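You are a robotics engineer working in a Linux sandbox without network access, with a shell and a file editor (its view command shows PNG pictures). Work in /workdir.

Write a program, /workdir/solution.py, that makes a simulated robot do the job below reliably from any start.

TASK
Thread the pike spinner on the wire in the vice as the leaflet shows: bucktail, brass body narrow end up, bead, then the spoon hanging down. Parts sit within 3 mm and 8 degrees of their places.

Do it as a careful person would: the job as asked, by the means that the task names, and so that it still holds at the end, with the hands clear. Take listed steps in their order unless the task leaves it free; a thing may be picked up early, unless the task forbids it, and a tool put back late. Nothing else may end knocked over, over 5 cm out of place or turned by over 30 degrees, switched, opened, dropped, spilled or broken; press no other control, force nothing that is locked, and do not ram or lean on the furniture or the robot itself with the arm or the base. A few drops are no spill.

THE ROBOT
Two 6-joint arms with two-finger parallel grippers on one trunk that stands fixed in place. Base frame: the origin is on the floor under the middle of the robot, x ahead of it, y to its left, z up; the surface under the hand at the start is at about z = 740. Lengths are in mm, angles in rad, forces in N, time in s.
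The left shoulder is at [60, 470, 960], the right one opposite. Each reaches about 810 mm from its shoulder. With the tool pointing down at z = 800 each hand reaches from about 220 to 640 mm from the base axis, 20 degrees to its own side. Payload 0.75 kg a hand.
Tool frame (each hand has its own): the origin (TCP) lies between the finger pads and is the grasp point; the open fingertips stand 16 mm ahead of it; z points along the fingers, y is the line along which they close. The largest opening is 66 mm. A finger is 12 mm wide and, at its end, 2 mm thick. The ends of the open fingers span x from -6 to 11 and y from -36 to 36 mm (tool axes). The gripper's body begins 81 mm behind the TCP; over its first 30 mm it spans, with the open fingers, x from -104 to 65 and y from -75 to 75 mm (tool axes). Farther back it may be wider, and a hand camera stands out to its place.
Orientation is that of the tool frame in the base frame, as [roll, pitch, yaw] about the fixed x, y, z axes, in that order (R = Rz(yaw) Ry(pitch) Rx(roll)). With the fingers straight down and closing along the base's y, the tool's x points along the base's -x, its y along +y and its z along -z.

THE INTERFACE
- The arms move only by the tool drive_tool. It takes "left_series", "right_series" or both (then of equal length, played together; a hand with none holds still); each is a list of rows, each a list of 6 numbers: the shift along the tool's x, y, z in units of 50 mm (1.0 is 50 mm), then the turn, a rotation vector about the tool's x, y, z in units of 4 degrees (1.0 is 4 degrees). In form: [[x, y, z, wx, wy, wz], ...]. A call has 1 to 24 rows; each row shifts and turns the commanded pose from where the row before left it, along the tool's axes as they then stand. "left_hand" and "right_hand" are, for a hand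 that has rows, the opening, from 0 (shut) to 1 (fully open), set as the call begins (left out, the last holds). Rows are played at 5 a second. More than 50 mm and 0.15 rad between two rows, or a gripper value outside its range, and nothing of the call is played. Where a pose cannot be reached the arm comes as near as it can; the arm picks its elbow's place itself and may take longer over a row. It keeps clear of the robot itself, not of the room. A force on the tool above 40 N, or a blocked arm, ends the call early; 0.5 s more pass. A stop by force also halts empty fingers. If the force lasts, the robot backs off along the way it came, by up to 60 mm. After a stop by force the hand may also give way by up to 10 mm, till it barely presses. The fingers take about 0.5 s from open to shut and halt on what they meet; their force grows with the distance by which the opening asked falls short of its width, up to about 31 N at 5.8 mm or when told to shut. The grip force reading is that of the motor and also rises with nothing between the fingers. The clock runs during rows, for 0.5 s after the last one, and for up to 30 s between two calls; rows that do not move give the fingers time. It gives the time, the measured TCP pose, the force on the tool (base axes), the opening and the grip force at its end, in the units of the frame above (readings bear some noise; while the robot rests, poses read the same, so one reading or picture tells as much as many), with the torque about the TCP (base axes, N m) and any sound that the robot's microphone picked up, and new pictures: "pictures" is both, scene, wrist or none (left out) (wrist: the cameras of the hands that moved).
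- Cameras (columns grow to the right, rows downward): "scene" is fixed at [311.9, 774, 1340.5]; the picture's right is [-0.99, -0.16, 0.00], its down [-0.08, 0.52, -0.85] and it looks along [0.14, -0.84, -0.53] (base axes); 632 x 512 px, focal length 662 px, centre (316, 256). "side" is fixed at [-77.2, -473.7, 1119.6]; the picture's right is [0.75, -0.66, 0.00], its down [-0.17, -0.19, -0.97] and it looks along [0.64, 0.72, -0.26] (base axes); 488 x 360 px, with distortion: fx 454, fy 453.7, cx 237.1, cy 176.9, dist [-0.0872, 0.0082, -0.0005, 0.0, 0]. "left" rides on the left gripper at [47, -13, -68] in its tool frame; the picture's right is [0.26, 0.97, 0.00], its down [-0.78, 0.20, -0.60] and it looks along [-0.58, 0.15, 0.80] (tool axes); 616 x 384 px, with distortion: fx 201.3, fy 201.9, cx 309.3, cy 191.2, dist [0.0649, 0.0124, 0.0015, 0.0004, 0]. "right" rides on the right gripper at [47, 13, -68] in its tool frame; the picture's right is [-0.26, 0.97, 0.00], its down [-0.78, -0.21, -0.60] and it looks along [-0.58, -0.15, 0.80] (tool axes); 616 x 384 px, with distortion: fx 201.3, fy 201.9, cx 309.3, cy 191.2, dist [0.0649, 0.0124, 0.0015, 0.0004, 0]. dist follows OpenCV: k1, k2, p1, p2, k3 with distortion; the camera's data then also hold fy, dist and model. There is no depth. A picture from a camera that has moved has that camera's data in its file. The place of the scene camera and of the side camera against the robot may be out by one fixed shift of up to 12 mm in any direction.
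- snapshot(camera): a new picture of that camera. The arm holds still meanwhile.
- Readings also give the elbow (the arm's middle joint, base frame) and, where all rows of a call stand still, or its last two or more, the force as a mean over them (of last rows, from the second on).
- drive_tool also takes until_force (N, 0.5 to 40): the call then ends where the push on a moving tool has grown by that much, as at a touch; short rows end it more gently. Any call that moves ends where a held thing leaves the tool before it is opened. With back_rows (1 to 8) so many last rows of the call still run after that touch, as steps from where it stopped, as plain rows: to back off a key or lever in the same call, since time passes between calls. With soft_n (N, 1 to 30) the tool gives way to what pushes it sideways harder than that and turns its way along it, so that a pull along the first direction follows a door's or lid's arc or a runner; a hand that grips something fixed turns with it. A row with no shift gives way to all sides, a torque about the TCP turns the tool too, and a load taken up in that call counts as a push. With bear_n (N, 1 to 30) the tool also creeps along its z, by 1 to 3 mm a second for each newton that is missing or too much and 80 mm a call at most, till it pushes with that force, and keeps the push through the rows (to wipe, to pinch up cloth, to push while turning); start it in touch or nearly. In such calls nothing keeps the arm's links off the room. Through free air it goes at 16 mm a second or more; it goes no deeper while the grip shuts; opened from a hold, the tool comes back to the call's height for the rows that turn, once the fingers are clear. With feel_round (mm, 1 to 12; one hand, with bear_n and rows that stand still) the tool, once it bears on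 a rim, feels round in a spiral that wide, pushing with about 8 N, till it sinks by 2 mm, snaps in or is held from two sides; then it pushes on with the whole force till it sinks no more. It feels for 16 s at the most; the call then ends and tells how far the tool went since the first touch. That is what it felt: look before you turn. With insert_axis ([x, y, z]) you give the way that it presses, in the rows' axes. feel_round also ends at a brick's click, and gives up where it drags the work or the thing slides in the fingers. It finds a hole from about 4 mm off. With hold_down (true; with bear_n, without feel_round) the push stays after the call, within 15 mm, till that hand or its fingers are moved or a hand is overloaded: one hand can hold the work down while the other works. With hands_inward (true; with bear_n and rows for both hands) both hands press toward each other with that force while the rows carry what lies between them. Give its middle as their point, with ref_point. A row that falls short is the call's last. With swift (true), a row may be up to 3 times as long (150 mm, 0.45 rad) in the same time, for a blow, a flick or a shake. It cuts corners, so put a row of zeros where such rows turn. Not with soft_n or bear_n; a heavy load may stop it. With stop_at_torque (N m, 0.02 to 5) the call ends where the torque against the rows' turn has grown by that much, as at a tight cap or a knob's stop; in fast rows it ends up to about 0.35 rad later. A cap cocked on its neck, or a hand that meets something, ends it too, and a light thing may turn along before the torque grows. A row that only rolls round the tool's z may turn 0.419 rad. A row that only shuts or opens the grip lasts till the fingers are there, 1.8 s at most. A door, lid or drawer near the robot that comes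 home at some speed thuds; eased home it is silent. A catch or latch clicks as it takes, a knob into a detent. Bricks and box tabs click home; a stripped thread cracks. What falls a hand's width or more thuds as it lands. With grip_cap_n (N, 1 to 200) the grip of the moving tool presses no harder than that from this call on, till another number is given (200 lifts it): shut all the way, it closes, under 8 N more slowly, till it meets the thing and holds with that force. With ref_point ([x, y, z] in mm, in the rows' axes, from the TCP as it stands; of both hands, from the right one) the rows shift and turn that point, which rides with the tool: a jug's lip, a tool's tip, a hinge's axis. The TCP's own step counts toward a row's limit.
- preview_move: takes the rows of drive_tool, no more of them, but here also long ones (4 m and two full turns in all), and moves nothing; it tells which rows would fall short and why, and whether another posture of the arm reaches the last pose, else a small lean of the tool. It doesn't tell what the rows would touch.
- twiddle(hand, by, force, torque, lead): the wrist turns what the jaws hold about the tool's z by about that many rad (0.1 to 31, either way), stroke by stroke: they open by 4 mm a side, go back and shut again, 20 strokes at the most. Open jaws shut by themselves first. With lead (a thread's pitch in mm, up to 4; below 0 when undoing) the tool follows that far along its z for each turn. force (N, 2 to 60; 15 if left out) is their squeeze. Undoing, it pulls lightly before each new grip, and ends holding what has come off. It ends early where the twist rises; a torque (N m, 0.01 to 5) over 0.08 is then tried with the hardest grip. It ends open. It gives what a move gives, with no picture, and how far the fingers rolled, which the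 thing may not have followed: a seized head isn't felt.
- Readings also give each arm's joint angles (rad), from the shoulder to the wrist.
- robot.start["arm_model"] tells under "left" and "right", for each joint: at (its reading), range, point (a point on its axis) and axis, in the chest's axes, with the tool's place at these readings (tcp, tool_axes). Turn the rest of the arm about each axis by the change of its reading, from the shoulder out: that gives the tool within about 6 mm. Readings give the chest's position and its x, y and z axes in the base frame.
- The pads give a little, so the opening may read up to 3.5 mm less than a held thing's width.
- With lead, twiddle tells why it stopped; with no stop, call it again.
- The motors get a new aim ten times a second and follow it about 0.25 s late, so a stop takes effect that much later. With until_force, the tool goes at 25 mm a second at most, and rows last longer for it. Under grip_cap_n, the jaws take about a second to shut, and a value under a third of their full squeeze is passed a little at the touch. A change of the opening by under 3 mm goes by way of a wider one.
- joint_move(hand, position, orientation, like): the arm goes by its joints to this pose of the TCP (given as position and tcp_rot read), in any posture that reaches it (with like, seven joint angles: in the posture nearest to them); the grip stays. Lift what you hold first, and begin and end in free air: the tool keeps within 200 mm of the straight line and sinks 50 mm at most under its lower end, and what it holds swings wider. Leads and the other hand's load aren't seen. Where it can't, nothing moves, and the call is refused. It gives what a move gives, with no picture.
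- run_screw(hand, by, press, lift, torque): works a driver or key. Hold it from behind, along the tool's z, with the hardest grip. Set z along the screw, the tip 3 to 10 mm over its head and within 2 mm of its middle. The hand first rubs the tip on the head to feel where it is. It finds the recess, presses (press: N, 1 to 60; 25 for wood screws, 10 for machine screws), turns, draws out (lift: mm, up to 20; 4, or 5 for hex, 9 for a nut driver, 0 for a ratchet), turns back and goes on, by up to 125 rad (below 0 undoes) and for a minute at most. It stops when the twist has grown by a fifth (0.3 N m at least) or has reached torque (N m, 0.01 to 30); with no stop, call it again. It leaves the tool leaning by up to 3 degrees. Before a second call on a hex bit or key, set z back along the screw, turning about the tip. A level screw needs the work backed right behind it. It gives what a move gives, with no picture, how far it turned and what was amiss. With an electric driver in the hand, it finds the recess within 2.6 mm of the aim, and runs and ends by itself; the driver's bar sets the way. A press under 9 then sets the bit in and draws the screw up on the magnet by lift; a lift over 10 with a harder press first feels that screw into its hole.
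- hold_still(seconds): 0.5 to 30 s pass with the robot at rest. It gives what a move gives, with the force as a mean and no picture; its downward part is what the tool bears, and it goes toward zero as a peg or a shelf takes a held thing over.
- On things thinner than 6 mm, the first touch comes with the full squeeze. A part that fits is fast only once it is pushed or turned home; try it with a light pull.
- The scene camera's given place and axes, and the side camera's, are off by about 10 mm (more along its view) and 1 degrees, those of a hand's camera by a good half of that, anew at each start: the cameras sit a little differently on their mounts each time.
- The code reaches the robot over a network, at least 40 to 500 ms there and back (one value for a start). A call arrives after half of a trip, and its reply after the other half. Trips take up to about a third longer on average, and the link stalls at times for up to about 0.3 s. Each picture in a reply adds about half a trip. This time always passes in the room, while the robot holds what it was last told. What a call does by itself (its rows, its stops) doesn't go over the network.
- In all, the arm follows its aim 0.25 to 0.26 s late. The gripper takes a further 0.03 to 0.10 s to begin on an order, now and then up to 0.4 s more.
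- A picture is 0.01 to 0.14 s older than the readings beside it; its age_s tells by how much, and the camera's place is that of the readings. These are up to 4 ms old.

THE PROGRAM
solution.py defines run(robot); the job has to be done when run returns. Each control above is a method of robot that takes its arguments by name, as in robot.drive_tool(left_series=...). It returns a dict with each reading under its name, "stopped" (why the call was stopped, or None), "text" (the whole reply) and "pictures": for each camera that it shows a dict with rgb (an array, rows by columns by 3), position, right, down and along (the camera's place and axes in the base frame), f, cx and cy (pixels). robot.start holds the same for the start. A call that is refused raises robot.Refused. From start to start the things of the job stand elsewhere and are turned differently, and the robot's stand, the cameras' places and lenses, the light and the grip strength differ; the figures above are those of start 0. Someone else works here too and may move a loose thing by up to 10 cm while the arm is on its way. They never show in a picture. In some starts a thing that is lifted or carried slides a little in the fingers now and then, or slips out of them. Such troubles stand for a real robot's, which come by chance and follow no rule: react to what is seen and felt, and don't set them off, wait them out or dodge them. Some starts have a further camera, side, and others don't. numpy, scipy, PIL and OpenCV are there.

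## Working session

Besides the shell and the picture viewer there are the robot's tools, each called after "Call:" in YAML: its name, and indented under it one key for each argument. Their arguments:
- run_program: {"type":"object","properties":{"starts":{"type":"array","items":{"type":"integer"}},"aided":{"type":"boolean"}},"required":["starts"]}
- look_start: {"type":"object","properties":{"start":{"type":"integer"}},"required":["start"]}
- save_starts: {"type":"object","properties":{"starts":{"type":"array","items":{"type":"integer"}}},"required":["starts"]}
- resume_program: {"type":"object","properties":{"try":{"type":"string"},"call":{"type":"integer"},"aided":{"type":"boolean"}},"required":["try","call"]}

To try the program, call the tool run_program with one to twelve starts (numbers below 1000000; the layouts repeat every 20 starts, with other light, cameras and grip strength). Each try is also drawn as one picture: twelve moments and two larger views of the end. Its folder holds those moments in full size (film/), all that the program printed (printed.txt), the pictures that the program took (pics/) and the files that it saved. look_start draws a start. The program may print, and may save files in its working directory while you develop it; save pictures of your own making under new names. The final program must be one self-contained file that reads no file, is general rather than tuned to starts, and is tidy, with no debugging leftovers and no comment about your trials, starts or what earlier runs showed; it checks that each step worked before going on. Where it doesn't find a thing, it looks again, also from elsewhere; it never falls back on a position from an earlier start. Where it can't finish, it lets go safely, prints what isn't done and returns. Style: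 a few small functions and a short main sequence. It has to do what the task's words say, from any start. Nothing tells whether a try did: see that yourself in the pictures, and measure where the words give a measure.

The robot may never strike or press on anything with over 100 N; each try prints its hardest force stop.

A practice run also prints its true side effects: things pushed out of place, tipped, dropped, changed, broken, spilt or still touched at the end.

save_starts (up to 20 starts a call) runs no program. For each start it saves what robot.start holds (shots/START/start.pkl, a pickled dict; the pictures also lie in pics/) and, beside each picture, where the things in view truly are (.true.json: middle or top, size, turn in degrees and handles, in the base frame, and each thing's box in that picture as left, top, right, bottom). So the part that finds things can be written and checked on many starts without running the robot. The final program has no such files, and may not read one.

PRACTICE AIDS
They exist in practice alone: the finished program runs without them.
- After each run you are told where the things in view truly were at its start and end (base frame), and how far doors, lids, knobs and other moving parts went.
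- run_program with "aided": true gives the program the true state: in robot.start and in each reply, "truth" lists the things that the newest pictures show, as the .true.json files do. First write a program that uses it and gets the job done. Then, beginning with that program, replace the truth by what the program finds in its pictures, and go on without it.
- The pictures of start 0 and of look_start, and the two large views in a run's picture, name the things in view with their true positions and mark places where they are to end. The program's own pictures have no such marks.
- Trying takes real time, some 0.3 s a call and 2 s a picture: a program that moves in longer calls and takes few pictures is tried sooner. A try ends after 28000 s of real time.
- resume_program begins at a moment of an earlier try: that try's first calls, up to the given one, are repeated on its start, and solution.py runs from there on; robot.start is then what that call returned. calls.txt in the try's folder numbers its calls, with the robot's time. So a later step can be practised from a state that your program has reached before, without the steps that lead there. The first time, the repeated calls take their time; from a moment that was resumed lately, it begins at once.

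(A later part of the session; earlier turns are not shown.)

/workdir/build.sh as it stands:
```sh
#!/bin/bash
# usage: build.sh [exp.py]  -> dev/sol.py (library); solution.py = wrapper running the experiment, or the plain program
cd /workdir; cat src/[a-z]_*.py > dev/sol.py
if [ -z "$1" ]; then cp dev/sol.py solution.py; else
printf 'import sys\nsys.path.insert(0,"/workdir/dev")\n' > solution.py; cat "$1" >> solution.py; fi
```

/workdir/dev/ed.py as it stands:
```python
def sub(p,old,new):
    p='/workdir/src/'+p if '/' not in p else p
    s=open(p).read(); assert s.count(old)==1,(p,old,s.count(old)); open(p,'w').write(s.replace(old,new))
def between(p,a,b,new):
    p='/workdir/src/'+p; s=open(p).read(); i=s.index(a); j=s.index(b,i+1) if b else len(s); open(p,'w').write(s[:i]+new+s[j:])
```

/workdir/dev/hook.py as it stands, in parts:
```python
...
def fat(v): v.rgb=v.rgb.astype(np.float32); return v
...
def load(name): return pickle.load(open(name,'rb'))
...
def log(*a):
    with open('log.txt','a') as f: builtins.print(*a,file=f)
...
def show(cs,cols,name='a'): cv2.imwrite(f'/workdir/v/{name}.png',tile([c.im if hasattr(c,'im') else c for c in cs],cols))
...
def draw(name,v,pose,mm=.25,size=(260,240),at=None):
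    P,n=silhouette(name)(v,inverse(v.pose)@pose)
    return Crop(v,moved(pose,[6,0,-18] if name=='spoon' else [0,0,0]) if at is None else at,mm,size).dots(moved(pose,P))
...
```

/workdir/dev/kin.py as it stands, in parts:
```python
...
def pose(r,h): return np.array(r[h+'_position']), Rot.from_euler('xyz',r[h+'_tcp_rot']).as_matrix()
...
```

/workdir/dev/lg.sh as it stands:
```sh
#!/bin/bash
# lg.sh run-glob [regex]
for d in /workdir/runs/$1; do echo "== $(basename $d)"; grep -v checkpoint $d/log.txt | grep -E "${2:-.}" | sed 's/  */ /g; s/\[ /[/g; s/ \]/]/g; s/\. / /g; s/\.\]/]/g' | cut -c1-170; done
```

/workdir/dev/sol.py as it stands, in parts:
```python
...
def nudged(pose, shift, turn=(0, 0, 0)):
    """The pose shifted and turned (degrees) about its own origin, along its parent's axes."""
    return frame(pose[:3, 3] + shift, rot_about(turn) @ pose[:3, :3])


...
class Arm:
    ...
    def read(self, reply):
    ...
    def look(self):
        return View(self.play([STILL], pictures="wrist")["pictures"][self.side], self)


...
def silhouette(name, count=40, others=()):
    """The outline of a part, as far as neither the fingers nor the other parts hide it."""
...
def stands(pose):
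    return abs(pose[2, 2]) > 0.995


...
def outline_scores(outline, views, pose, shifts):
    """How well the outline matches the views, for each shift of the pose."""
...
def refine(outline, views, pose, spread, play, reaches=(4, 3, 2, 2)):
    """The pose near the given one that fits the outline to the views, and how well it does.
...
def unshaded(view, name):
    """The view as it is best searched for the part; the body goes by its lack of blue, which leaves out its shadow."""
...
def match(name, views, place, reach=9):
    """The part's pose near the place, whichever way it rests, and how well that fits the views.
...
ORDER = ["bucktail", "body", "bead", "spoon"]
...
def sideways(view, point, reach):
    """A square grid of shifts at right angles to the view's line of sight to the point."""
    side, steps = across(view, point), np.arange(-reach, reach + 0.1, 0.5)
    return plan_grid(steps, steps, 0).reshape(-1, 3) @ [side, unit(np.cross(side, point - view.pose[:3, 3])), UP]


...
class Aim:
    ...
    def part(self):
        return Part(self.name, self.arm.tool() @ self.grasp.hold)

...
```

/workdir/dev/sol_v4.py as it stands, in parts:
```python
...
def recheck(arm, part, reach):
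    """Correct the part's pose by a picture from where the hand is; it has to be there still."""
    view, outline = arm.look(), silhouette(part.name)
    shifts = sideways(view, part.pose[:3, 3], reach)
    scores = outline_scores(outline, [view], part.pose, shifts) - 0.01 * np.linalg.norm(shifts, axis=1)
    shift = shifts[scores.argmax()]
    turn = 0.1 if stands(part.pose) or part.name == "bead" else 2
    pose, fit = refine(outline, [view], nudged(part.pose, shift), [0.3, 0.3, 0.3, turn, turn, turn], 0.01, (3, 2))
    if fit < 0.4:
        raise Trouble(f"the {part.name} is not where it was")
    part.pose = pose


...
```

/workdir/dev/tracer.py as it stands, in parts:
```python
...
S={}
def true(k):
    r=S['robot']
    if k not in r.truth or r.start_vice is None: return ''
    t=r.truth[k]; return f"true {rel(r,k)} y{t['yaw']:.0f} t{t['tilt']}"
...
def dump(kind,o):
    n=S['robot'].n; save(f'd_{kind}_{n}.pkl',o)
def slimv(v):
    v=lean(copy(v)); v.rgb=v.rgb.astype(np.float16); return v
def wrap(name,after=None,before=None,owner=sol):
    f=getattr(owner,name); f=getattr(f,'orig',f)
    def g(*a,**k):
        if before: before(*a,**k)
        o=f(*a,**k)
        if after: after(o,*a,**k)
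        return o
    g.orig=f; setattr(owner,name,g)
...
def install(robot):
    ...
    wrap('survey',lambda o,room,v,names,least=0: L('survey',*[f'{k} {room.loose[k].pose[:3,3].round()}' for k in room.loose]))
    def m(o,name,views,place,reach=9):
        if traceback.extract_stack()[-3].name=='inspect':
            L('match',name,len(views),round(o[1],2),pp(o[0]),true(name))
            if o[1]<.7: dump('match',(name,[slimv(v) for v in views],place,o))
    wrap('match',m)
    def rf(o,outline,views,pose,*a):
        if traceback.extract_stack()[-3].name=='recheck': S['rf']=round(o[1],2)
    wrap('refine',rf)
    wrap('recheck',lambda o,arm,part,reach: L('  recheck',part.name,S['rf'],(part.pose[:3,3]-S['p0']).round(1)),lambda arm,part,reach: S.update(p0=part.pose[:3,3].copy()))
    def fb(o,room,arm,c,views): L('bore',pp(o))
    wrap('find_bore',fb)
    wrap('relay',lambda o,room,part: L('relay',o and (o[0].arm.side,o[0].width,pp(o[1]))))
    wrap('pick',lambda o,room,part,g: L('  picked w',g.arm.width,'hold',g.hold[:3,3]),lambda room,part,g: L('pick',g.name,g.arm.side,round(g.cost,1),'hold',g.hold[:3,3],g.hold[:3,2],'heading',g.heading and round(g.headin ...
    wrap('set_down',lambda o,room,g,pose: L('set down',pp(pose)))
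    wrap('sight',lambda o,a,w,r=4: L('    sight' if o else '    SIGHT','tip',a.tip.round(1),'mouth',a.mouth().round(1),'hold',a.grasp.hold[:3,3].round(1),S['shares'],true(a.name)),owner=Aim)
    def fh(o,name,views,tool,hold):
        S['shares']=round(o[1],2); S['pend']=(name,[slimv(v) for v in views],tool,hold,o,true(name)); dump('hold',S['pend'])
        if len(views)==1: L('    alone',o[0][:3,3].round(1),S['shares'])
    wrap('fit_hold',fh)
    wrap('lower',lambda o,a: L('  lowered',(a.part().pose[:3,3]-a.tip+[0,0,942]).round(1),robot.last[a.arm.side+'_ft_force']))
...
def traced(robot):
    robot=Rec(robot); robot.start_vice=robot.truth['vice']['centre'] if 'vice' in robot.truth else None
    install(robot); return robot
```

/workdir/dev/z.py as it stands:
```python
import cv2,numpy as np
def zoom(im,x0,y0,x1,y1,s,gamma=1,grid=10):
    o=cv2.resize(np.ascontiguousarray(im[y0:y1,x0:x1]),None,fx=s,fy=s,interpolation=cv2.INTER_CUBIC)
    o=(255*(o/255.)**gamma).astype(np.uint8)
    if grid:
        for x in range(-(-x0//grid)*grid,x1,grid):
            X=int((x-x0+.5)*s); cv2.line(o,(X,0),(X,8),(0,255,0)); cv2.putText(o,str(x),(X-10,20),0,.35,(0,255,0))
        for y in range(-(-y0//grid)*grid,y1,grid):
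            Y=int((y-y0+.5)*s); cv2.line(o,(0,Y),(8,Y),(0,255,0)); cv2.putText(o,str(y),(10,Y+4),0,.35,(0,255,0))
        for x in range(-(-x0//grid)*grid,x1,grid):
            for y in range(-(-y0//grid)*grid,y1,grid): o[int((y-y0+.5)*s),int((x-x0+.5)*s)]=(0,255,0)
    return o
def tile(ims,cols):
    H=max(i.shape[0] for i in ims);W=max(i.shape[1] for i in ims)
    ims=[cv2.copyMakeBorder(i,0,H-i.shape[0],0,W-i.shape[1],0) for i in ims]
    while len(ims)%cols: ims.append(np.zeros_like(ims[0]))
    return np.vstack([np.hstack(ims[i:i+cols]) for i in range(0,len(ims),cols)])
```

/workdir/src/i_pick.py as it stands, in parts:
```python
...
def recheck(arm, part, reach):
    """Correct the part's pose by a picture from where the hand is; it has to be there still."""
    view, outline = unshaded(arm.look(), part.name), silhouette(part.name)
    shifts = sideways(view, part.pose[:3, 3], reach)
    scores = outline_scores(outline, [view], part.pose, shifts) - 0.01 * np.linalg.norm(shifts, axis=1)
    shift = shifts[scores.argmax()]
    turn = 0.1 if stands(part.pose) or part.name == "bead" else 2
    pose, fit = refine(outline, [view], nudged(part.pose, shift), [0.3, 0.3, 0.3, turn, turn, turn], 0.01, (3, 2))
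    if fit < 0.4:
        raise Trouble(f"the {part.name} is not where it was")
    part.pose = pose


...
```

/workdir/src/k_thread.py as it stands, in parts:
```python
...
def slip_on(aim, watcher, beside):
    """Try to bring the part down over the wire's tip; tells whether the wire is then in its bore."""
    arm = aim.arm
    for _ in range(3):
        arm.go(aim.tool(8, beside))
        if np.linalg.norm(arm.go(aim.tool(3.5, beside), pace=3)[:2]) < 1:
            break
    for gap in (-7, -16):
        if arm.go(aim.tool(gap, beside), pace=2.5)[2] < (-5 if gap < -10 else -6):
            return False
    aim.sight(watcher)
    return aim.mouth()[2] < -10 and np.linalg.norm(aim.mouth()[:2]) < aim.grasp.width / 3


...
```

```bash
cd /workdir && dev/lg.sh '057_start293' '.' | sed -n 14,48p; dev/lg.sh '057_start285' 'seat|set down|match|recheck|lowered|PRINT'; dev/lg.sh '057_start290' 'seat|set down|match|pick|PRINT'
```

```text
115 match body 3 0.72 [-28.1 216.4 753.5] [55 0 -55] true [-29 218 754] y-138 t0
115 pick body left 0.9 hold [1.9 0 10.32] [-0.74 0 -0.67] heading None
118 recheck body 0.8 [-1 -0.5 0.2]
123 recheck body 0.42 [0.2 -0.3 0.1]
128 picked w 13.3 hold [1.32 -0.18 10.82]
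135 set down [-72.4 119 757.4] [71 90 89]
145 pick body left -0.7 hold [-0.81 0 9.86] [-1 0 -0.03] heading -42
148 recheck body 0.65 [-0.4 -0.7 0.4]
153 recheck body 0.55 [-0.2 -0.1 0.1]
158 picked w 13.4 hold [-1.06 -0.37 10.55]
162 alone [-2.8 0.1 10.9] 0.74
167 sight tip [0.3 -2.4 943] mouth [-2.2 1.8 10.7] hold [-2.9 0.1 11] 0.69 true [-2 1 963] y17 t177
170 sight tip [1.5 -3.2 942.5] mouth [-2.4 1.7 9.5] hold [-2.3 -0 9.9] 0.6 true [0 -2 962] y18 t176
176 sight tip [-1.8 -1.5 942.7] mouth [3.6 -1.9 -17.8] hold [-2.7 0.1 10.5] 0.67 true [2 -2 934] y18 t174
182 lowered [2.1 1.1 870.1] [-1.7, 2.0, 3.4]
195 seat body 2 0.18 [-0.1 0.1 866] [173 179 172] yaw -179 true [138 -6 747] y26 t93 vice true [-2 0 846] y-90 t0
232 survey bead [-117 23 748] spoon [-99 -262 748] body [138 -6 747]
241 relay None
241 PRINT Trying again: the body lies where no hand can take it.
252 relay None
252 PRINT Trying again: the body lies where no hand can take it.
263 relay None
263 PRINT Trying again: the body lies where no hand can take it.
274 relay None
274 PRINT Trying again: the body lies where no hand can take it.
285 relay None
285 PRINT Trying again: the body lies where no hand can take it.
296 relay None
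296 PRINT Trying again: the body lies where no hand can take it.
307 relay None
307 PRINT Trying again: the body lies where no hand can take it.
318 relay None
318 PRINT Trying again: the body lies where no hand can take it.
329 relay None
329 PRINT Trying again: the body lies where no hand can take it.
== 057_start285
49 match bucktail 3 0.91 [2.3 204 770.3] [52 0 -52] true [2 204 770] y-144 t0
52 recheck bucktail 0.84 [-0.1 0.5 0.8]
56 recheck bucktail 0.76 [-0 0.2 -0.5]
91 lowered [-0.9 -1 835.1] [0.4, -1.0, 2.1]
105 seat bucktail 2 0.88 [-0.2 0.2 831.9] [111 1 -107] yaw 5 true [-1 0 832] y133 t0 vice true [0 0 846] y-90 t0
117 recheck body 0.6 [-0.5 0.8 0.4]
121 recheck body 0.6 [-0.1 1 0.6]
154 lowered [-0.3 1.6 871.7] [-5.7, -2.8, 4.0]
166 seat body 2 0.84 [-0 0 865.3] [152 179 149] yaw -177 true [-1 5 866] y4 t180 vice true [0 6 846] y-96 t0
166 PRINT Trying again: the body sits upside down.
193 set down [-72.7 119.2 757.4] [-129 90 -180]
208 recheck body 1.0 [-0.3 -0.7 0.2]
213 recheck body 0.98 [-0.1 0.2 0]
253 lowered [0.6 0.2 868] [-4.5, 4.1, 2.6]
266 seat body 2 0.68 [0.5 0.3 865.7] [-124 1 129] yaw 5 true [0 5 866] y-101 t0 vice true [-1 6 846] y-97 t0
== 057_start290
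49 match bucktail 3 0.88 [-96.4 -83.4 770] [170 0 -170] true [-97 -84 770] y1 t0
49 pick bucktail right -0.3 hold [-1.3 -0 2.64] [-0.64 0 -0.77] heading 48
61 picked w 20.5 hold [-0.94 -0.64 2.62]
100 seat bucktail 2 0.91 [-0.1 0.9 832.1] [-147 0 159] yaw 12 true [-1 0 832] y46 t0 vice true [0 0 846] y-90 t0
109 pick body left 1.5 hold [-0.99 -0 9.54] [-0.79 0 -0.62] heading -82
125 picked w 13.1 hold [-2.77 -0.33 10.57]
164 seat body 2 0.9 [-0 0.6 865.9] [122 179 136] yaw 166 true [-1 0 866] y-78 t180 vice true [0 0 846] y-90 t0
164 PRINT Trying again: the body sits upside down.
192 set down [-71 -120.2 757.4] [-12 90 180]
205 pick body right 0.9 hold [-0.46 0 11.1] [-0.96 0 0.28] heading 38
218 picked w 13.2 hold [-1.07 0.14 11.53]
219 PRINT Trying again: the right hand stopped: stopped in row 11 (right hand): the held thing left the tool; the commanded pose is now the measured one.
231 seat body 2 0.27 [0.1 -0.2 866.2] [-40 178 -42] yaw -178 true [-75 -67 757] y-145 t93 vice true [-1 0 846] y-90 t0
277 pick body left 0.9 hold [-0.35 0 12.1] [-0.96 0 0.28] heading -42
289 picked w 13.2 hold [-0.9 -0.27 11.79]
329 seat body 2 0.89 [0.5 0.4 866.2] [-135 1 137] yaw 2 true [0 0 866] y-57 t0 vice true [-1 0 846] y-90 t0
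```

```bash
cd /workdir && python - <<'E'
import glob,re,numpy as np
M={}
for f in sorted(glob.glob('runs/04[5-9]*/log.txt')+glob.glob('runs/05*/log.txt')):
    L=open(f).read().split('\n'); name=None
    for i,l in enumerate(L):
        m=re.match(r'\d+ pick (\w+)',l)
        if m: name=m[1]
        if 'lowered' in l and 'mouth' in L[i-1]:
            v=np.array(re.search(r'mouth \[(.*?)\]',L[i-1])[1].split(),float)
            s=next((x for x in L[i:] if ' seat ' in x),None)
            if s: M.setdefault(name,[]).append((round(float(np.hypot(*v[:2])),1),float(s.split()[4]),'SIGHT' in L[i-1],f[5:17]))
for k,v in M.items(): print(k,len(v),np.quantile([x[0] for x in v],[.5,.9]),sorted(v)[-5:],'bad',[x for x in v if x[1]<.58])
V=[]
for f in sorted(glob.glob('runs/04[5-9]*/log.txt')+glob.glob('runs/05[0-2]*/log.txt')):
    m=re.findall(r'vice true \[(.*?)\] y(-?\d+)',open(f).read())
    if m: V.append((abs(int(m[-1][1])+90),m[-1][0].split()[:2],f[5:17]))
print(len(V),sorted(V)[-6:])
E
cd dev && python - <<'E'
from ed import *
sub('/workdir/dev/tracer.py','''    wrap('refine',rf)
''','''    wrap('refine',rf)
    def us(v,name):
        if traceback.extract_stack()[-3].name=='recheck' and name in('body','bead'): dump('re',(name,slimv(v),S['P0'],S['reach']))
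    wrap('unshaded',before=us)
''')
sub('/workdir/dev/tracer.py','S.update(p0=part.pose[:3,3].copy())','S.update(p0=part.pose[:3,3].copy(),P0=part.pose.copy(),reach=reach)')
E
cd .. && ./build.sh dev/x11.py
```

```text
bucktail 58 [0.7  1.23] [(1.3, 0.85, False, '047_start116'), (1.3, 0.87, False, '048_start130'), (1.4, 0.89, False, '052_start235'), (1.5, 0.78, False, '048_start136'), (1.5, 0.78, False, '051_start227')] bad []
body 61 [0.6 1.4] [(1.5, 0.86, False, '050_start220'), (1.7, 0.84, False, '057_start285'), (2.1, 0.89, False, '051_start230'), (2.1, 0.9, False, '057_start290'), (4.1, 0.18, False, '057_start293')] bad [(4.1, 0.18, False, '057_start293')]
bead 52 [0.7  1.58] [(1.6, 0.96, False, '052_start247'), (1.9, 0.91, False, '052_start231'), (2.0, 0.87, False, '051_start222'), (2.1, 0.81, False, '050_start215'), (2.4, 0.89, False, '047_start122')] bad []
spoon 52 [0.5  1.09] [(1.1, 0.9, False, '052_start233'), (1.2, 0.83, False, '051_start220'), (1.3, 0.85, False, '048_start132'), (1.4, 0.91, False, '051_start229'), (1.6, 0.85, True, '050_start205')] bad []
52 [(1, ['-4.', '3.'], '052_start235'), (1, ['0.', '-1.'], '048_start136'), (1, ['0.', '1.'], '048_start132'), (1, ['1.', '0.'], '050_start217'), (1, ['1.', '1.'], '048_start137'), (1, ['2.', '0.'], '050_start218')]
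```

Call:
run_program:
  starts: [285,290,293,287,294,279]
  aided: true

```text
start 285: the program ran to its end; ended at 390 s after 207 calls; force stops 0; side effects: none; picture: runs/058_start285/film.png
truly, at the start (base frame, mm): yellow bucktail middle [522.0, 154.0, 770.0], turned -144.0 degrees; brass spinner body middle [533.0, -285.0, 747.0], turned 23.0 degrees; red bead middle [543.0, -201.0, 757.0], turned -83.0 degrees; spinner spoon middle [367.0, -37.0, 744.0], turned 27.0 degrees; spinner vice middle [520.0, -50.0, 846.0], turned -90.0 degrees; spinner board middle [520.0, -50.0, 779.0], turned -90.0 degrees
truly, at the end (base frame, mm): yellow bucktail middle [522.0, 154.0, 770.0], turned -144.0 degrees; brass spinner body middle [521.0, -316.0, 747.0], turned 85.0 degrees; red bead middle [543.0, -201.0, 757.0], turned -83.0 degrees; spinner spoon middle [367.0, -37.0, 744.0], turned 27.0 degrees; spinner vice middle [520.0, -50.0, 846.0], turned -90.0 degrees; spinner board middle [520.0, -50.0, 779.0], turned -90.0 degrees; pike spinner leaflet middle [771.0, -68.0, 873.0], turned -95.0 degrees

start 290: the program ran to its end; ended at 447 s after 235 calls; force stops 0; side effects: none; picture: runs/058_start290/film.png
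truly, at the start (base frame, mm): yellow bucktail middle [423.0, -34.0, 770.0], turned 1.0 degrees; brass spinner body middle [668.0, 159.0, 747.0], turned -99.0 degrees; red bead middle [547.0, 281.0, 747.0], turned 64.0 degrees; spinner spoon middle [437.0, 9.0, 758.0], turned 152.0 degrees; spinner vice middle [520.0, 50.0, 846.0], turned -90.0 degrees; spinner board middle [520.0, 50.0, 779.0], turned -90.0 degrees
truly, at the end (base frame, mm): yellow bucktail middle [423.0, -34.0, 770.0], turned 1.0 degrees; brass spinner body middle [394.0, 125.0, 747.0], turned 93.0 degrees; red bead middle [547.0, 281.0, 747.0], turned 64.0 degrees; spinner spoon middle [437.0, 9.0, 758.0], turned 152.0 degrees; spinner vice middle [520.0, 50.0, 846.0], turned -90.0 degrees; spinner board middle [520.0, 50.0, 779.0], turned -90.0 degrees; pike spinner leaflet middle [799.0, 59.0, 873.0], turned -87.0 degrees
the left hand stopped: stopped in row 10 (left hand): the held thing left the tool; the commanded pose is now the measured one

start 293: the program ran to its end; ended at 483 s after 265 calls; force stops 0; side effects: none; picture: runs/058_start293/film.png
truly, at the start (base frame, mm): yellow bucktail middle [514.0, -72.0, 770.0], turned 14.0 degrees; brass spinner body middle [541.0, 218.0, 754.0], turned -138.0 degrees; red bead middle [452.0, 23.0, 747.0], turned -11.0 degrees; spinner spoon middle [488.0, -251.0, 744.0], turned 59.0 degrees; spinner vice middle [570.0, 0.0, 846.0], turned -90.0 degrees; spinner board middle [570.0, 0.0, 779.0], turned -90.0 degrees
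truly, at the end (base frame, mm): yellow bucktail middle [514.0, -72.0, 770.0], turned 14.0 degrees; brass spinner body middle [437.0, 96.0, 747.0], turned 4.0 degrees; red bead middle [452.0, 23.0, 747.0], turned -11.0 degrees; spinner spoon middle [488.0, -251.0, 744.0], turned 59.0 degrees; spinner vice middle [570.0, 0.0, 846.0], turned -90.0 degrees; spinner board middle [570.0, 0.0, 779.0], turned -90.0 degrees; pike spinner leaflet middle [834.0, 18.0, 873.0], turned -81.0 degrees
the left hand stopped: stopped in row 1 (left hand): the held thing left the tool; the commanded pose is now the measured one
the left hand stopped: stopped in row 9 (left hand): the held thing left the tool; the commanded pose is now the measured one

start 287: the program ran to its end; ended at 390 s after 215 calls; force stops 0; side effects: none; picture: runs/058_start287/film.png
truly, at the start (base frame, mm): yellow bucktail middle [496.0, 305.0, 770.0], turned -56.0 degrees; brass spinner body middle [536.0, -30.0, 764.0], turned 12.0 degrees; red bead middle [437.0, 274.0, 757.0], turned 16.0 degrees; spinner spoon middle [453.0, -112.0, 744.0], turned -148.0 degrees; spinner vice middle [520.0, 150.0, 846.0], turned -90.0 degrees; spinner board middle [520.0, 150.0, 779.0], turned -90.0 degrees
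truly, at the end (base frame, mm): yellow bucktail middle [496.0, 305.0, 770.0], turned -56.0 degrees; brass spinner body middle [351.0, -45.0, 747.0], turned -92.0 degrees; red bead middle [437.0, 274.0, 757.0], turned 16.0 degrees; spinner spoon middle [453.0, -112.0, 744.0], turned -148.0 degrees; spinner vice middle [520.0, 150.0, 846.0], turned -90.0 degrees; spinner board middle [520.0, 150.0, 779.0], turned -90.0 degrees; pike spinner leaflet middle [768.0, 122.0, 873.0], turned -92.0 degrees

start 294: the program ran to its end; ended at 372 s after 207 calls; force stops 0; side effects: none; picture: runs/058_start294/film.png
truly, at the start (base frame, mm): yellow bucktail middle [501.0, 201.0, 770.0], turned -64.0 degrees; brass spinner body middle [375.0, 78.0, 754.0], turned -81.0 degrees; red bead middle [610.0, 60.0, 757.0], turned 5.0 degrees; spinner spoon middle [416.0, 28.0, 750.0], turned -178.0 degrees; spinner vice middle [520.0, 50.0, 846.0], turned -90.0 degrees; spinner board middle [520.0, 50.0, 779.0], turned -90.0 degrees
truly, at the end (base frame, mm): yellow bucktail middle [501.0, 201.0, 770.0], turned -64.0 degrees; brass spinner body middle [338.0, -61.0, 747.0], turned -136.0 degrees; red bead middle [610.0, 60.0, 757.0], turned 5.0 degrees; spinner spoon middle [416.0, 28.0, 750.0], turned -178.0 degrees; spinner vice middle [520.0, 50.0, 846.0], turned -90.0 degrees; spinner board middle [520.0, 50.0, 779.0], turned -90.0 degrees; pike spinner leaflet middle [786.0, 55.0, 873.0], turned -96.0 degrees

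start 279: the program ran to its end; ended at 419 s after 240 calls; force stops 0; side effects: none; picture: runs/058_start279/film.png
truly, at the start (base frame, mm): yellow bucktail middle [414.0, 153.0, 770.0], turned 146.0 degrees; brass spinner body middle [451.0, -58.0, 764.0], turned 53.0 degrees; red bead middle [592.0, 318.0, 757.0], turned 7.0 degrees; spinner spoon middle [387.0, -25.0, 744.0], turned -48.0 degrees; spinner vice middle [520.0, 150.0, 846.0], turned -90.0 degrees; spinner board middle [520.0, 150.0, 779.0], turned -90.0 degrees
truly, at the end (base frame, mm): yellow bucktail middle [414.0, 153.0, 770.0], turned 146.0 degrees; brass spinner body middle [349.0, 141.0, 747.0], turned 100.0 degrees; red bead middle [592.0, 318.0, 757.0], turned 7.0 degrees; spinner spoon middle [387.0, -25.0, 744.0], turned -48.0 degrees; spinner vice middle [520.0, 150.0, 846.0], turned -90.0 degrees; spinner board middle [520.0, 150.0, 779.0], turned -90.0 degrees; pike spinner leaflet middle [774.0, 162.0, 873.0], turned -90.0 degrees
the left hand stopped: stopped in row 1 (left hand): the held thing left the tool; the commanded pose is now the measured one
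```

```bash
cd /workdir/dev && python - <<'E'
from ed import *
sub('k_thread.py','< aim.grasp.width / 3','< 3.1')
E
cat > t86.py <<'E'
from hook import *
def rc(view,name,P,reach):
    outline=silhouette(name); shifts=sideways(view,P[:3,3],reach)
    sc=outline_scores(outline,[view],P,shifts)-0.01*np.linalg.norm(shifts,axis=1)
    turn=0.1 if stands(P) else 2
    return refine(outline,[view],nudged(P,shifts[sc.argmax()]),[.3,.3,.3,turn,turn,turn],.01,(3,2))
R=[]
for f in sorted(glob.glob('../runs/058*/d_re_*.pkl')):
    name,v,P,reach=load(f); fat(v)
    a=rc(v,name,P,reach); b=rc(unshaded(v,name),name,P,reach)
    R.append((a[1],b[1],np.linalg.norm((a[0]-b[0])[:3,3]),reach,stands(P),f,v,a[0],b[0]))
A=np.array([r[:3] for r in R]); print(len(A)); print(np.quantile(A,[0,.1,.5,.9,1],axis=0))
cs=[]
for r in sorted(R,key=lambda r:r[1])[:6]+sorted(R,key=lambda r:-r[2])[:6]:
    print(np.array(r[:5]),r[5][17:])
    w=copy(r[6]); w.rgb=np.repeat(unshaded(r[6],'body').rgb[...,None]*2.3,3,2)
    cs+=[draw('body',r[6],r[7],.22,(220,190),r[8][:3,3]),draw('body',w,r[8],.22,(220,190))]
show(cs,6)
E
python t86.py
```

```text
60
[[0.65 0.57 0.05]
 [0.8  0.75 0.09]
 [0.93 0.93 0.21]
 [1.   1.   0.51]
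 [1.   1.   0.92]]
[0.95 0.57 0.76 6.   1.  ] 279/d_re_54.pkl
[0.65 0.65 0.82 1.5  1.  ] 279/d_re_59.pkl
[0.93 0.7  0.5  1.5  0.  ] 290/d_re_180.pkl
[0.9  0.7  0.62 1.5  0.  ] 294/d_re_147.pkl
[0.75 0.72 0.56 1.5  0.  ] 290/d_re_56.pkl
[0.8  0.72 0.31 1.5  1.  ] 293/d_re_117.pkl
[0.7  0.85 0.92 6.   0.  ] 290/d_re_52.pkl
[0.65 0.65 0.82 1.5  1.  ] 279/d_re_59.pkl
[0.95 0.57 0.76 6.   1.  ] 279/d_re_54.pkl
[0.85 0.8  0.73 1.5  1.  ] 293/d_re_56.pkl
[0.9  0.7  0.62 1.5  0.  ] 294/d_re_147.pkl
[0.75 0.72 0.56 1.5  0.  ] 290/d_re_56.pkl
```

View /workdir/v/a.png

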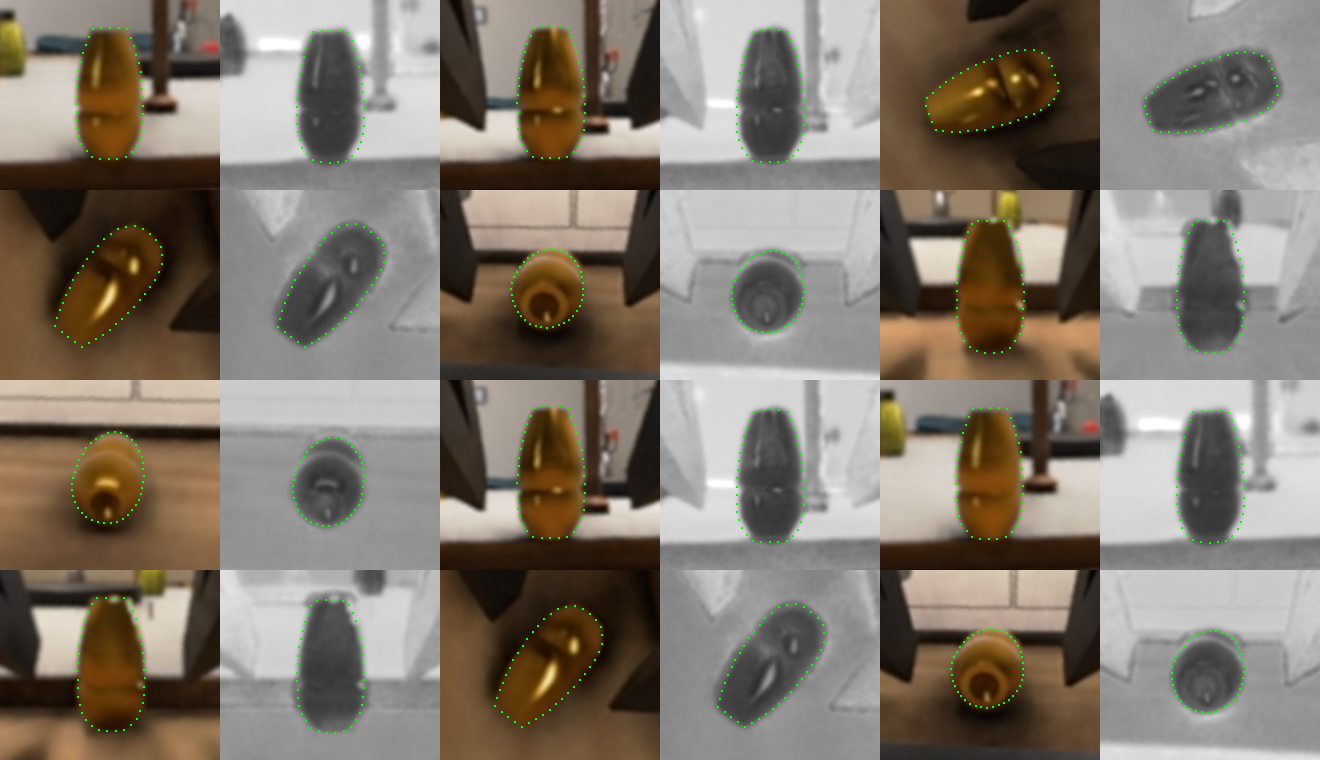

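```bash
cd /workdir/dev && python - <<'E'
from ed import *
sub('i_pick.py','unshaded(arm.look(), part.name), silhouette','arm.look(), silhouette')
E
cat > x13.py <<'E'
from tracer import *
def run(robot):
    robot=traced(robot)
    def where(tag):
        robot.snapshot(camera='scene'); L('BOARD',tag,true('board'),true('vice'),true('bucktail'),robot.last['left_ft_force'],robot.last['right_ft_force'])
    wrap('pull_free',lambda o,room,arm: where('pulled'),lambda room,arm: where('lifted'))
    wrap('hold_board',lambda o,*a: where('held'),lambda *a: where('lowered'))
    sol.run(robot)
    print(*[true(k)[5:] for k in ORDER+['vice']])
E
cd .. && ./build.sh dev/x13.py && python -c "import solution"
```

```text
(no output)
```

Call:
run_program:
  starts: [275,295,315,279,299,305,310,293,294,298,296,297]
  aided: true

```text
start 275: the program ran to its end; ended at 721 s after 392 calls; force stops 0; side effects: none; picture: runs/059_start275/film.png
truly, at the start (base frame, mm): yellow bucktail middle [477.0, 146.0, 771.0], turned -89.0 degrees; brass spinner body middle [443.0, 246.0, 764.0], turned 17.0 degrees; red bead middle [416.0, 29.0, 757.0], turned 115.0 degrees; spinner spoon middle [549.0, 133.0, 758.0], turned -157.0 degrees; spinner vice middle [520.0, 50.0, 846.0], turned -90.0 degrees; spinner board middle [520.0, 50.0, 779.0], turned -90.0 degrees
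truly, at the end (base frame, mm): yellow bucktail middle [512.0, 57.0, 832.0], turned -81.0 degrees; brass spinner body middle [513.0, 57.0, 866.0], turned -118.0 degrees; red bead middle [513.0, 57.0, 887.0], turned 75.0 degrees; spinner spoon middle [513.0, 54.0, 880.0], turned -87.0 degrees
84 Trying again: the bucktail stuck on a pin of the board.
390 The spinner is threaded.
[ -8.   7. 832.] y-81 t0 [ -7.   7. 866.] y-118 t0 [ -7.   7. 887.] y75 t0 [ -7.   4. 880.] y-87 t8 [ -7.   8. 846.] y-89 t0

start 295: the program ran to its end; ended at 704 s after 378 calls; force stops 0; side effects: none; picture: runs/059_start295/film.png
truly, at the start (base frame, mm): yellow bucktail middle [477.0, 146.0, 771.0], turned -89.0 degrees; brass spinner body middle [443.0, 246.0, 764.0], turned 17.0 degrees; red bead middle [416.0, 29.0, 757.0], turned 115.0 degrees; spinner spoon middle [549.0, 133.0, 758.0], turned -157.0 degrees; spinner vice middle [520.0, 50.0, 846.0], turned -90.0 degrees; spinner board middle [520.0, 50.0, 779.0], turned -90.0 degrees; pike spinner leaflet middle [766.0, 79.0, 873.0], turned -87.0 degrees
truly, at the end (base frame, mm): yellow bucktail middle [516.0, 54.0, 832.0], turned 48.0 degrees; brass spinner body middle [516.0, 55.0, 866.0], turned 94.0 degrees; red bead middle [516.0, 54.0, 887.0], turned 156.0 degrees; spinner spoon middle [516.0, 50.0, 880.0], turned -90.0 degrees
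81 Trying again: the bucktail stuck on a pin of the board.
376 The spinner is threaded.
[ -4.   4. 832.] y48 t0 [ -4.   5. 866.] y94 t0 [ -4.   4. 887.] y156 t0 [ -4.   0. 880.] y-90 t8 [ -4.   4. 846.] y-89 t0

start 315: the program ran to its end; ended at 696 s after 387 calls; force stops 0; side effects: none; picture: runs/059_start315/film.png
truly, at the start (base frame, mm): yellow bucktail middle [477.0, 146.0, 771.0], turned -89.0 degrees; brass spinner body middle [443.0, 246.0, 764.0], turned 17.0 degrees; red bead middle [416.0, 29.0, 757.0], turned 115.0 degrees; spinner spoon middle [549.0, 133.0, 758.0], turned -157.0 degrees; spinner vice middle [520.0, 50.0, 846.0], turned -90.0 degrees; spinner board middle [520.0, 50.0, 779.0], turned -90.0 degrees; pike spinner leaflet middle [766.0, 79.0, 873.0], turned -87.0 degrees
truly, at the end (base frame, mm): yellow bucktail middle [514.0, 54.0, 832.0], turned 3.0 degrees; brass spinner body middle [513.0, 55.0, 866.0], turned -67.0 degrees; red bead middle [513.0, 54.0, 887.0], turned 153.0 degrees; spinner spoon middle [514.0, 50.0, 880.0], turned -89.0 degrees
81 Trying again: the bucktail stuck on a pin of the board.
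385 The spinner is threaded.
[ -6.   4. 832.] y3 t0 [ -7.   5. 866.] y-67 t0 [ -7.   4. 887.] y153 t0 [ -6.   0. 880.] y-89 t8 [ -6.   4. 846.] y-89 t0

start 279: the program ran to its end; ended at 687 s after 385 calls; force stops 0; side effects: none; picture: runs/059_start279/film.png
truly, at the start (base frame, mm): yellow bucktail middle [414.0, 153.0, 770.0], turned 146.0 degrees; brass spinner body middle [451.0, -58.0, 764.0], turned 53.0 degrees; red bead middle [592.0, 318.0, 757.0], turned 7.0 degrees; spinner spoon middle [387.0, -25.0, 744.0], turned -48.0 degrees; spinner vice middle [520.0, 150.0, 846.0], turned -90.0 degrees; spinner board middle [520.0, 150.0, 779.0], turned -90.0 degrees
truly, at the end (base frame, mm): yellow bucktail middle [521.0, 151.0, 832.0], turned 106.0 degrees; brass spinner body middle [520.0, 151.0, 866.0], turned -13.0 degrees; red bead middle [521.0, 150.0, 887.0], turned -14.0 degrees; spinner spoon middle [520.0, 146.0, 880.0], turned -90.0 degrees; spinner vice middle [520.0, 151.0, 846.0], turned -90.0 degrees
383 The spinner is threaded.
[  1.   1. 832.] y106 t0 [  0.   1. 866.] y-13 t0 [  1.   0. 887.] y-14 t0 [  0.  -4. 880.] y-90 t7 [  0.   1. 846.] y-90 t0

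start 299: the program ran to its end; ended at 741 s after 370 calls; force stops 0; side effects: none; picture: runs/059_start299/film.png
truly, at the start (base frame, mm): yellow bucktail middle [414.0, 153.0, 770.0], turned 146.0 degrees; brass spinner body middle [451.0, -58.0, 764.0], turned 53.0 degrees; red bead middle [592.0, 318.0, 757.0], turned 7.0 degrees; spinner spoon middle [387.0, -25.0, 744.0], turned -48.0 degrees; spinner vice middle [520.0, 150.0, 846.0], turned -90.0 degrees; spinner board middle [520.0, 150.0, 779.0], turned -90.0 degrees
truly, at the end (base frame, mm): yellow bucktail middle [521.0, 151.0, 832.0], turned 109.0 degrees; brass spinner body middle [520.0, 151.0, 866.0], turned -13.0 degrees; red bead middle [521.0, 151.0, 887.0], turned 16.0 degrees; spinner spoon middle [521.0, 146.0, 880.0], turned -89.0 degrees
368 The spinner is threaded.
[  1.   1. 832.] y109 t0 [  0.   1. 866.] y-13 t0 [  1.   1. 887.] y16 t0 [  1.  -4. 880.] y-89 t7 [  1.   0. 846.] y-90 t0

start 305: the program ran to its end; ended at 787 s after 380 calls; force stops 0; side effects: none; picture: runs/059_start305/film.png
truly, at the start (base frame, mm): yellow bucktail middle [522.0, 154.0, 770.0], turned -144.0 degrees; brass spinner body middle [533.0, -286.0, 747.0], turned 23.0 degrees; red bead middle [543.0, -201.0, 757.0], turned -83.0 degrees; spinner spoon middle [367.0, -38.0, 744.0], turned 27.0 degrees; spinner vice middle [520.0, -50.0, 846.0], turned -90.0 degrees; spinner board middle [520.0, -50.0, 779.0], turned -90.0 degrees
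truly, at the end (base frame, mm): yellow bucktail middle [522.0, -50.0, 832.0], turned -86.0 degrees; brass spinner body middle [521.0, -49.0, 866.0], turned 97.0 degrees; red bead middle [521.0, -50.0, 887.0], turned -101.0 degrees; spinner spoon middle [520.0, -55.0, 880.0], turned -90.0 degrees
378 The spinner is threaded.
[  2.   0. 832.] y-86 t0 [  1.   1. 866.] y97 t0 [  1.   0. 887.] y-101 t0 [  0.  -5. 880.] y-90 t6 [  1.   0. 846.] y-90 t0

start 310: the program ran to its end; ended at 782 s after 444 calls; force stops 0; side effects: none; picture: runs/059_start310/film.png
truly, at the start (base frame, mm): yellow bucktail middle [423.0, -34.0, 770.0], turned 1.0 degrees; brass spinner body middle [668.0, 159.0, 747.0], turned -99.0 degrees; red bead middle [547.0, 281.0, 747.0], turned 64.0 degrees; spinner spoon middle [437.0, 9.0, 758.0], turned 152.0 degrees; spinner vice middle [520.0, 50.0, 846.0], turned -90.0 degrees; spinner board middle [520.0, 50.0, 779.0], turned -90.0 degrees
truly, at the end (base frame, mm): yellow bucktail middle [520.0, 49.0, 832.0], turned 46.0 degrees; brass spinner body middle [520.0, 49.0, 866.0], turned -57.0 degrees; red bead middle [520.0, 49.0, 887.0], turned 120.0 degrees; spinner spoon middle [519.0, 45.0, 880.0], turned -88.0 degrees
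141 Trying again: the fingers do not get round the body.
168 Trying again: the fingers do not get round the body.
442 The spinner is threaded.
[  0.  -1. 832.] y46 t0 [  0.  -1. 866.] y-57 t0 [  0.  -1. 887.] y120 t0 [ -1.  -5. 880.] y-88 t7 [  0.   0. 846.] y-90 t0

start 293: the program ran to its end; ended at 665 s after 339 calls; force stops 0; side effects: none; picture: runs/059_start293/film.png
truly, at the start (base frame, mm): yellow bucktail middle [514.0, -72.0, 770.0], turned 14.0 degrees; brass spinner body middle [541.0, 218.0, 754.0], turned -138.0 degrees; red bead middle [452.0, 23.0, 747.0], turned -11.0 degrees; spinner spoon middle [488.0, -251.0, 744.0], turned 59.0 degrees; spinner vice middle [570.0, 0.0, 846.0], turned -90.0 degrees; spinner board middle [570.0, 0.0, 779.0], turned -90.0 degrees
truly, at the end (base frame, mm): yellow bucktail middle [569.0, -1.0, 832.0], turned 62.0 degrees; brass spinner body middle [569.0, 0.0, 866.0], turned -108.0 degrees; red bead middle [568.0, 1.0, 887.0], turned -69.0 degrees; spinner spoon middle [568.0, -4.0, 880.0], turned -90.0 degrees
337 The spinner is threaded.
[ -1.  -1. 832.] y62 t0 [ -1.   0. 866.] y-108 t0 [ -2.   1. 887.] y-69 t0 [ -2.  -4. 880.] y-90 t8 [ -1.   0. 846.] y-90 t0

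start 294: the program ran to its end; ended at 650 s after 366 calls; force stops 0; side effects: none; picture: runs/059_start294/film.png
truly, at the start (base frame, mm): yellow bucktail middle [501.0, 201.0, 770.0], turned -64.0 degrees; brass spinner body middle [375.0, 78.0, 754.0], turned -81.0 degrees; red bead middle [610.0, 60.0, 757.0], turned 5.0 degrees; spinner spoon middle [416.0, 28.0, 750.0], turned -178.0 degrees; spinner vice middle [520.0, 50.0, 846.0], turned -90.0 degrees; spinner board middle [520.0, 50.0, 779.0], turned -90.0 degrees
truly, at the end (base frame, mm): yellow bucktail middle [520.0, 51.0, 832.0], turned -168.0 degrees; brass spinner body middle [519.0, 50.0, 866.0], turned -6.0 degrees; red bead middle [520.0, 50.0, 887.0], turned -2.0 degrees; spinner spoon middle [519.0, 46.0, 880.0], turned -94.0 degrees
119 Trying again: the body is not where it was.
364 The spinner is threaded.
[  0.   1. 832.] y-168 t0 [ -1.   0. 866.] y-6 t0 [  0.   0. 887.] y-2 t0 [ -1.  -4. 880.] y-94 t8 [  0.   0. 846.] y-90 t0

start 298: the program ran to its end; ended at 828 s after 420 calls; force stops 0; side effects: none; picture: runs/059_start298/film.png
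truly, at the start (base frame, mm): yellow bucktail middle [658.0, -175.0, 749.0], turned -74.0 degrees; brass spinner body middle [513.0, -254.0, 764.0], turned 141.0 degrees; red bead middle [497.0, 185.0, 748.0], turned 172.0 degrees; spinner spoon middle [544.0, -205.0, 758.0], turned -170.0 degrees; spinner vice middle [520.0, -50.0, 846.0], turned -90.0 degrees; spinner board middle [520.0, -50.0, 779.0], turned -90.0 degrees
truly, at the end (base frame, mm): yellow bucktail middle [521.0, -49.0, 832.0], turned -178.0 degrees; brass spinner body middle [520.0, -50.0, 866.0], turned 74.0 degrees; red bead middle [521.0, -50.0, 887.0], turned 104.0 degrees; spinner spoon middle [522.0, -55.0, 880.0], turned -90.0 degrees
418 The spinner is threaded.
[  1.   1. 832.] y-178 t0 [  0.   0. 866.] y74 t0 [  1.   0. 887.] y104 t0 [  2.  -5. 880.] y-90 t6 [  1.   0. 846.] y-90 t0

start 296: the program ran to its end; ended at 612 s after 323 calls; force stops 0; side effects: none; picture: runs/059_start296/film.png
truly, at the start (base frame, mm): yellow bucktail middle [505.0, 261.0, 750.0], turned -174.0 degrees; brass spinner body middle [575.0, 116.0, 764.0], turned -12.0 degrees; red bead middle [589.0, -218.0, 747.0], turned -11.0 degrees; spinner spoon middle [457.0, -145.0, 751.0], turned -172.0 degrees
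truly, at the end (base frame, mm): yellow bucktail middle [571.0, -1.0, 832.0], turned -42.0 degrees; brass spinner body middle [570.0, -1.0, 866.0], turned -6.0 degrees; red bead middle [571.0, -1.0, 887.0], turned -29.0 degrees; spinner spoon middle [572.0, -5.0, 880.0], turned -87.0 degrees
320 The spinner is threaded.

start 297: the program ran to its end; ended at 996 s after 436 calls; force stops 0; side effects: none; picture: runs/059_start297/film.png
truly, at the start (base frame, mm): yellow bucktail middle [566.0, 226.0, 770.0], turned -46.0 degrees; brass spinner body middle [560.0, 158.0, 764.0], turned 7.0 degrees; red bead middle [500.0, -21.0, 747.0], turned 70.0 degrees; spinner spoon middle [490.0, -152.0, 748.0], turned -98.0 degrees; spinner vice middle [620.0, 50.0, 846.0], turned -90.0 degrees; spinner board middle [620.0, 50.0, 779.0], turned -90.0 degrees
truly, at the end (base frame, mm): yellow bucktail middle [620.0, 51.0, 832.0], turned -129.0 degrees; brass spinner body middle [620.0, 50.0, 866.0], turned -60.0 degrees; red bead middle [620.0, 51.0, 887.0], turned 12.0 degrees; spinner spoon middle [621.0, 46.0, 880.0], turned -89.0 degrees
434 The spinner is threaded.
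[  0.   1. 832.] y-129 t0 [  0.   0. 866.] y-60 t0 [  0.   1. 887.] y12 t0 [  1.  -4. 880.] y-89 t8 [  0.   0. 846.] y-90 t0
```

```bash
cd /workdir && for s in 275 295 315; do grep BOARD runs/059_start$s/log.txt | sed 's/  */ /g; s/\[ /[/g; s/\. / /g; s/\.\]/]/g; s/true //g'; done; dev/lg.sh '059_start310' 'match body|pick body|go 3|PRINT|relay|shoved|recheck body'; dev/lg.sh '059_start294' 'match body|PRINT|recheck body'; dev/lg.sh '059_start29[67]' 'seat body'
```

```text
63 BOARD lifted [-5 4 779] y-90 t0 [-5 4 846] y-90 t0 [-48 99 771] y-88 t0 [5.0, -6.9, -13.1] [-0.1, 0.8, -0.4]
65 BOARD lowered [-5 4 779] y-89 t0 [-5 4 846] y-89 t0 [-49 99 771] y-88 t0 [-0.8, 0.7, -0.7] [0.2, 0.2, 0.4]
77 BOARD held [-5 5 779] y-89 t0 [-6 5 846] y-89 t0 [-49 100 771] y-88 t1 [-0.2, 0.0, 1.3] [-6.7, -9.1, 20.9]
83 BOARD pulled [-7 8 779] y-89 t0 [-7 8 846] y-89 t0 [-48 96 792] y-88 t3 [2.4, -1.7, -2.3] [3.1, 3.8, -3.4]
61 BOARD lifted [-3 3 779] y-89 t0 [-3 3 846] y-89 t0 [-47 98 771] y-88 t0 [8.3, -6.2, -10.9] [0.9, 0.9, 0.2]
63 BOARD lowered [-3 3 779] y-89 t0 [-3 3 846] y-89 t0 [-47 98 771] y-88 t0 [1.4, -1.1, -1.1] [0.4, 0.4, 0.5]
75 BOARD held [-3 3 779] y-89 t0 [-3 3 846] y-89 t0 [-47 99 771] y-88 t1 [0.3, -0.8, -1.7] [-1.9, 0.1, 14.2]
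80 BOARD pulled [-3 4 779] y-89 t0 [-3 4 846] y-89 t0 [-48 99 790] y-87 t1 [1.6, -1.5, -2.5] [2.5, 6.8, -3.2]
62 BOARD lifted [-5 3 779] y-89 t0 [-5 3 846] y-89 t0 [-49 98 771] y-87 t0 [7.6, -3.0, -10.1] [1.0, 0.3, 0.7]
64 BOARD lowered [-5 3 779] y-89 t0 [-5 3 846] y-89 t0 [-49 98 771] y-87 t0 [0.1, -0.1, -0.6] [0.1, 1.1, -0.5]
76 BOARD held [-5 3 779] y-89 t0 [-5 3 846] y-89 t0 [-49 98 772] y-87 t0 [-0.2, 0.4, 0.2] [-1.8, -1.6, 12.6]
80 BOARD pulled [-6 4 779] y-89 t0 [-6 4 846] y-89 t0 [-51 96 786] y-81 t2 [3.4, -2.5, -2.5] [4.8, 6.4, -2.4]
== 059_start310
111 match body 3 0.08 [161.2 114.9 747.5] [16 90 177] true [133 53 747] y-96 t93
111 relay None
119 shoved to [131.9 30.5 748.4] [9 89 -177] true [124 30 747] y-125 t93
129 match body 3 0.82 [128 29.3 748.3] [-26 95 176] true [124 30 747] y-125 t93
129 relay ('left', 14.8, '[-71.1 120.6 757.2] [34 95 176]')
129 pick body left 3.0 hold [1.71 0 16.48] [-0.74 0 0.67] heading None
132 recheck body 0.72 [0.1 0.5 -0.2]
137 recheck body 0.62 [0.1 -0.2 0.5]
141 PRINT Trying again: the fingers do not get round the body.
156 match body 3 0.82 [128 29.3 748.3] [-26 95 -177] true [124 30 747] y-125 t93
156 relay ('left', 14.8, '[-71.1 120.6 757.2] [34 95 -177]')
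156 pick body left 5.0 hold [1.7 0 16.48] [-0.74 0 0.67] heading None
159 recheck body 0.65 [0.2 0.2 0.1]
164 recheck body 0.7 [-0 0.1 0.1]
168 PRINT Trying again: the fingers do not get round the body.
183 match body 3 0.84 [127.6 29.4 748.3] [-26 95 -173] true [124 30 747] y-125 t93
183 relay ('left', 14.8, '[-71.1 120.6 757.2] [34 95 -173]')
183 pick body left 7.0 hold [1.71 -0 16.48] [-0.74 0 0.67] heading None
186 recheck body 0.7 [0.4 0.4 0.2]
191 recheck body 0.62 [0.2 0.1 0.3]
218 match body 3 0.99 [-71.5 118.2 757.9] [36 93 -1] true [-73 117 757] y-63 t93
218 pick body left -0.7 hold [-0.88 0 9.86] [-1 0 -0.03] heading -42
221 recheck body 0.98 [0.3 -0.1 -0.1]
226 recheck body 0.92 [0.1 0.4 -0]
442 PRINT The spinner is threaded.
== 059_start294
116 match body 3 0.93 [-144.5 28.2 754.1] [-74 0 74] true [-145 28 754] y-81 t0
119 PRINT Trying again: the body is not where it was.
131 match body 3 0.0 [-146 22.2 747.3] [48 93 0] true [-149 113 754] y-81 t0
136 recheck body 0.92 [0.1 -0.8 1.2]
140 recheck body 0.85 [-0.1 0 0.2]
364 PRINT The spinner is threaded.
== 059_start296
165 seat body 2 0.87 [-0.3 0.2 866] [137 1 -141] yaw -4 vice 
== 059_start297
166 seat body 2 0.87 [0 -0.2 865.9] [-129 1 125] yaw -4 true [-1 0 866] y-60 t0 vice true [0 0 846] y-90 t0
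```

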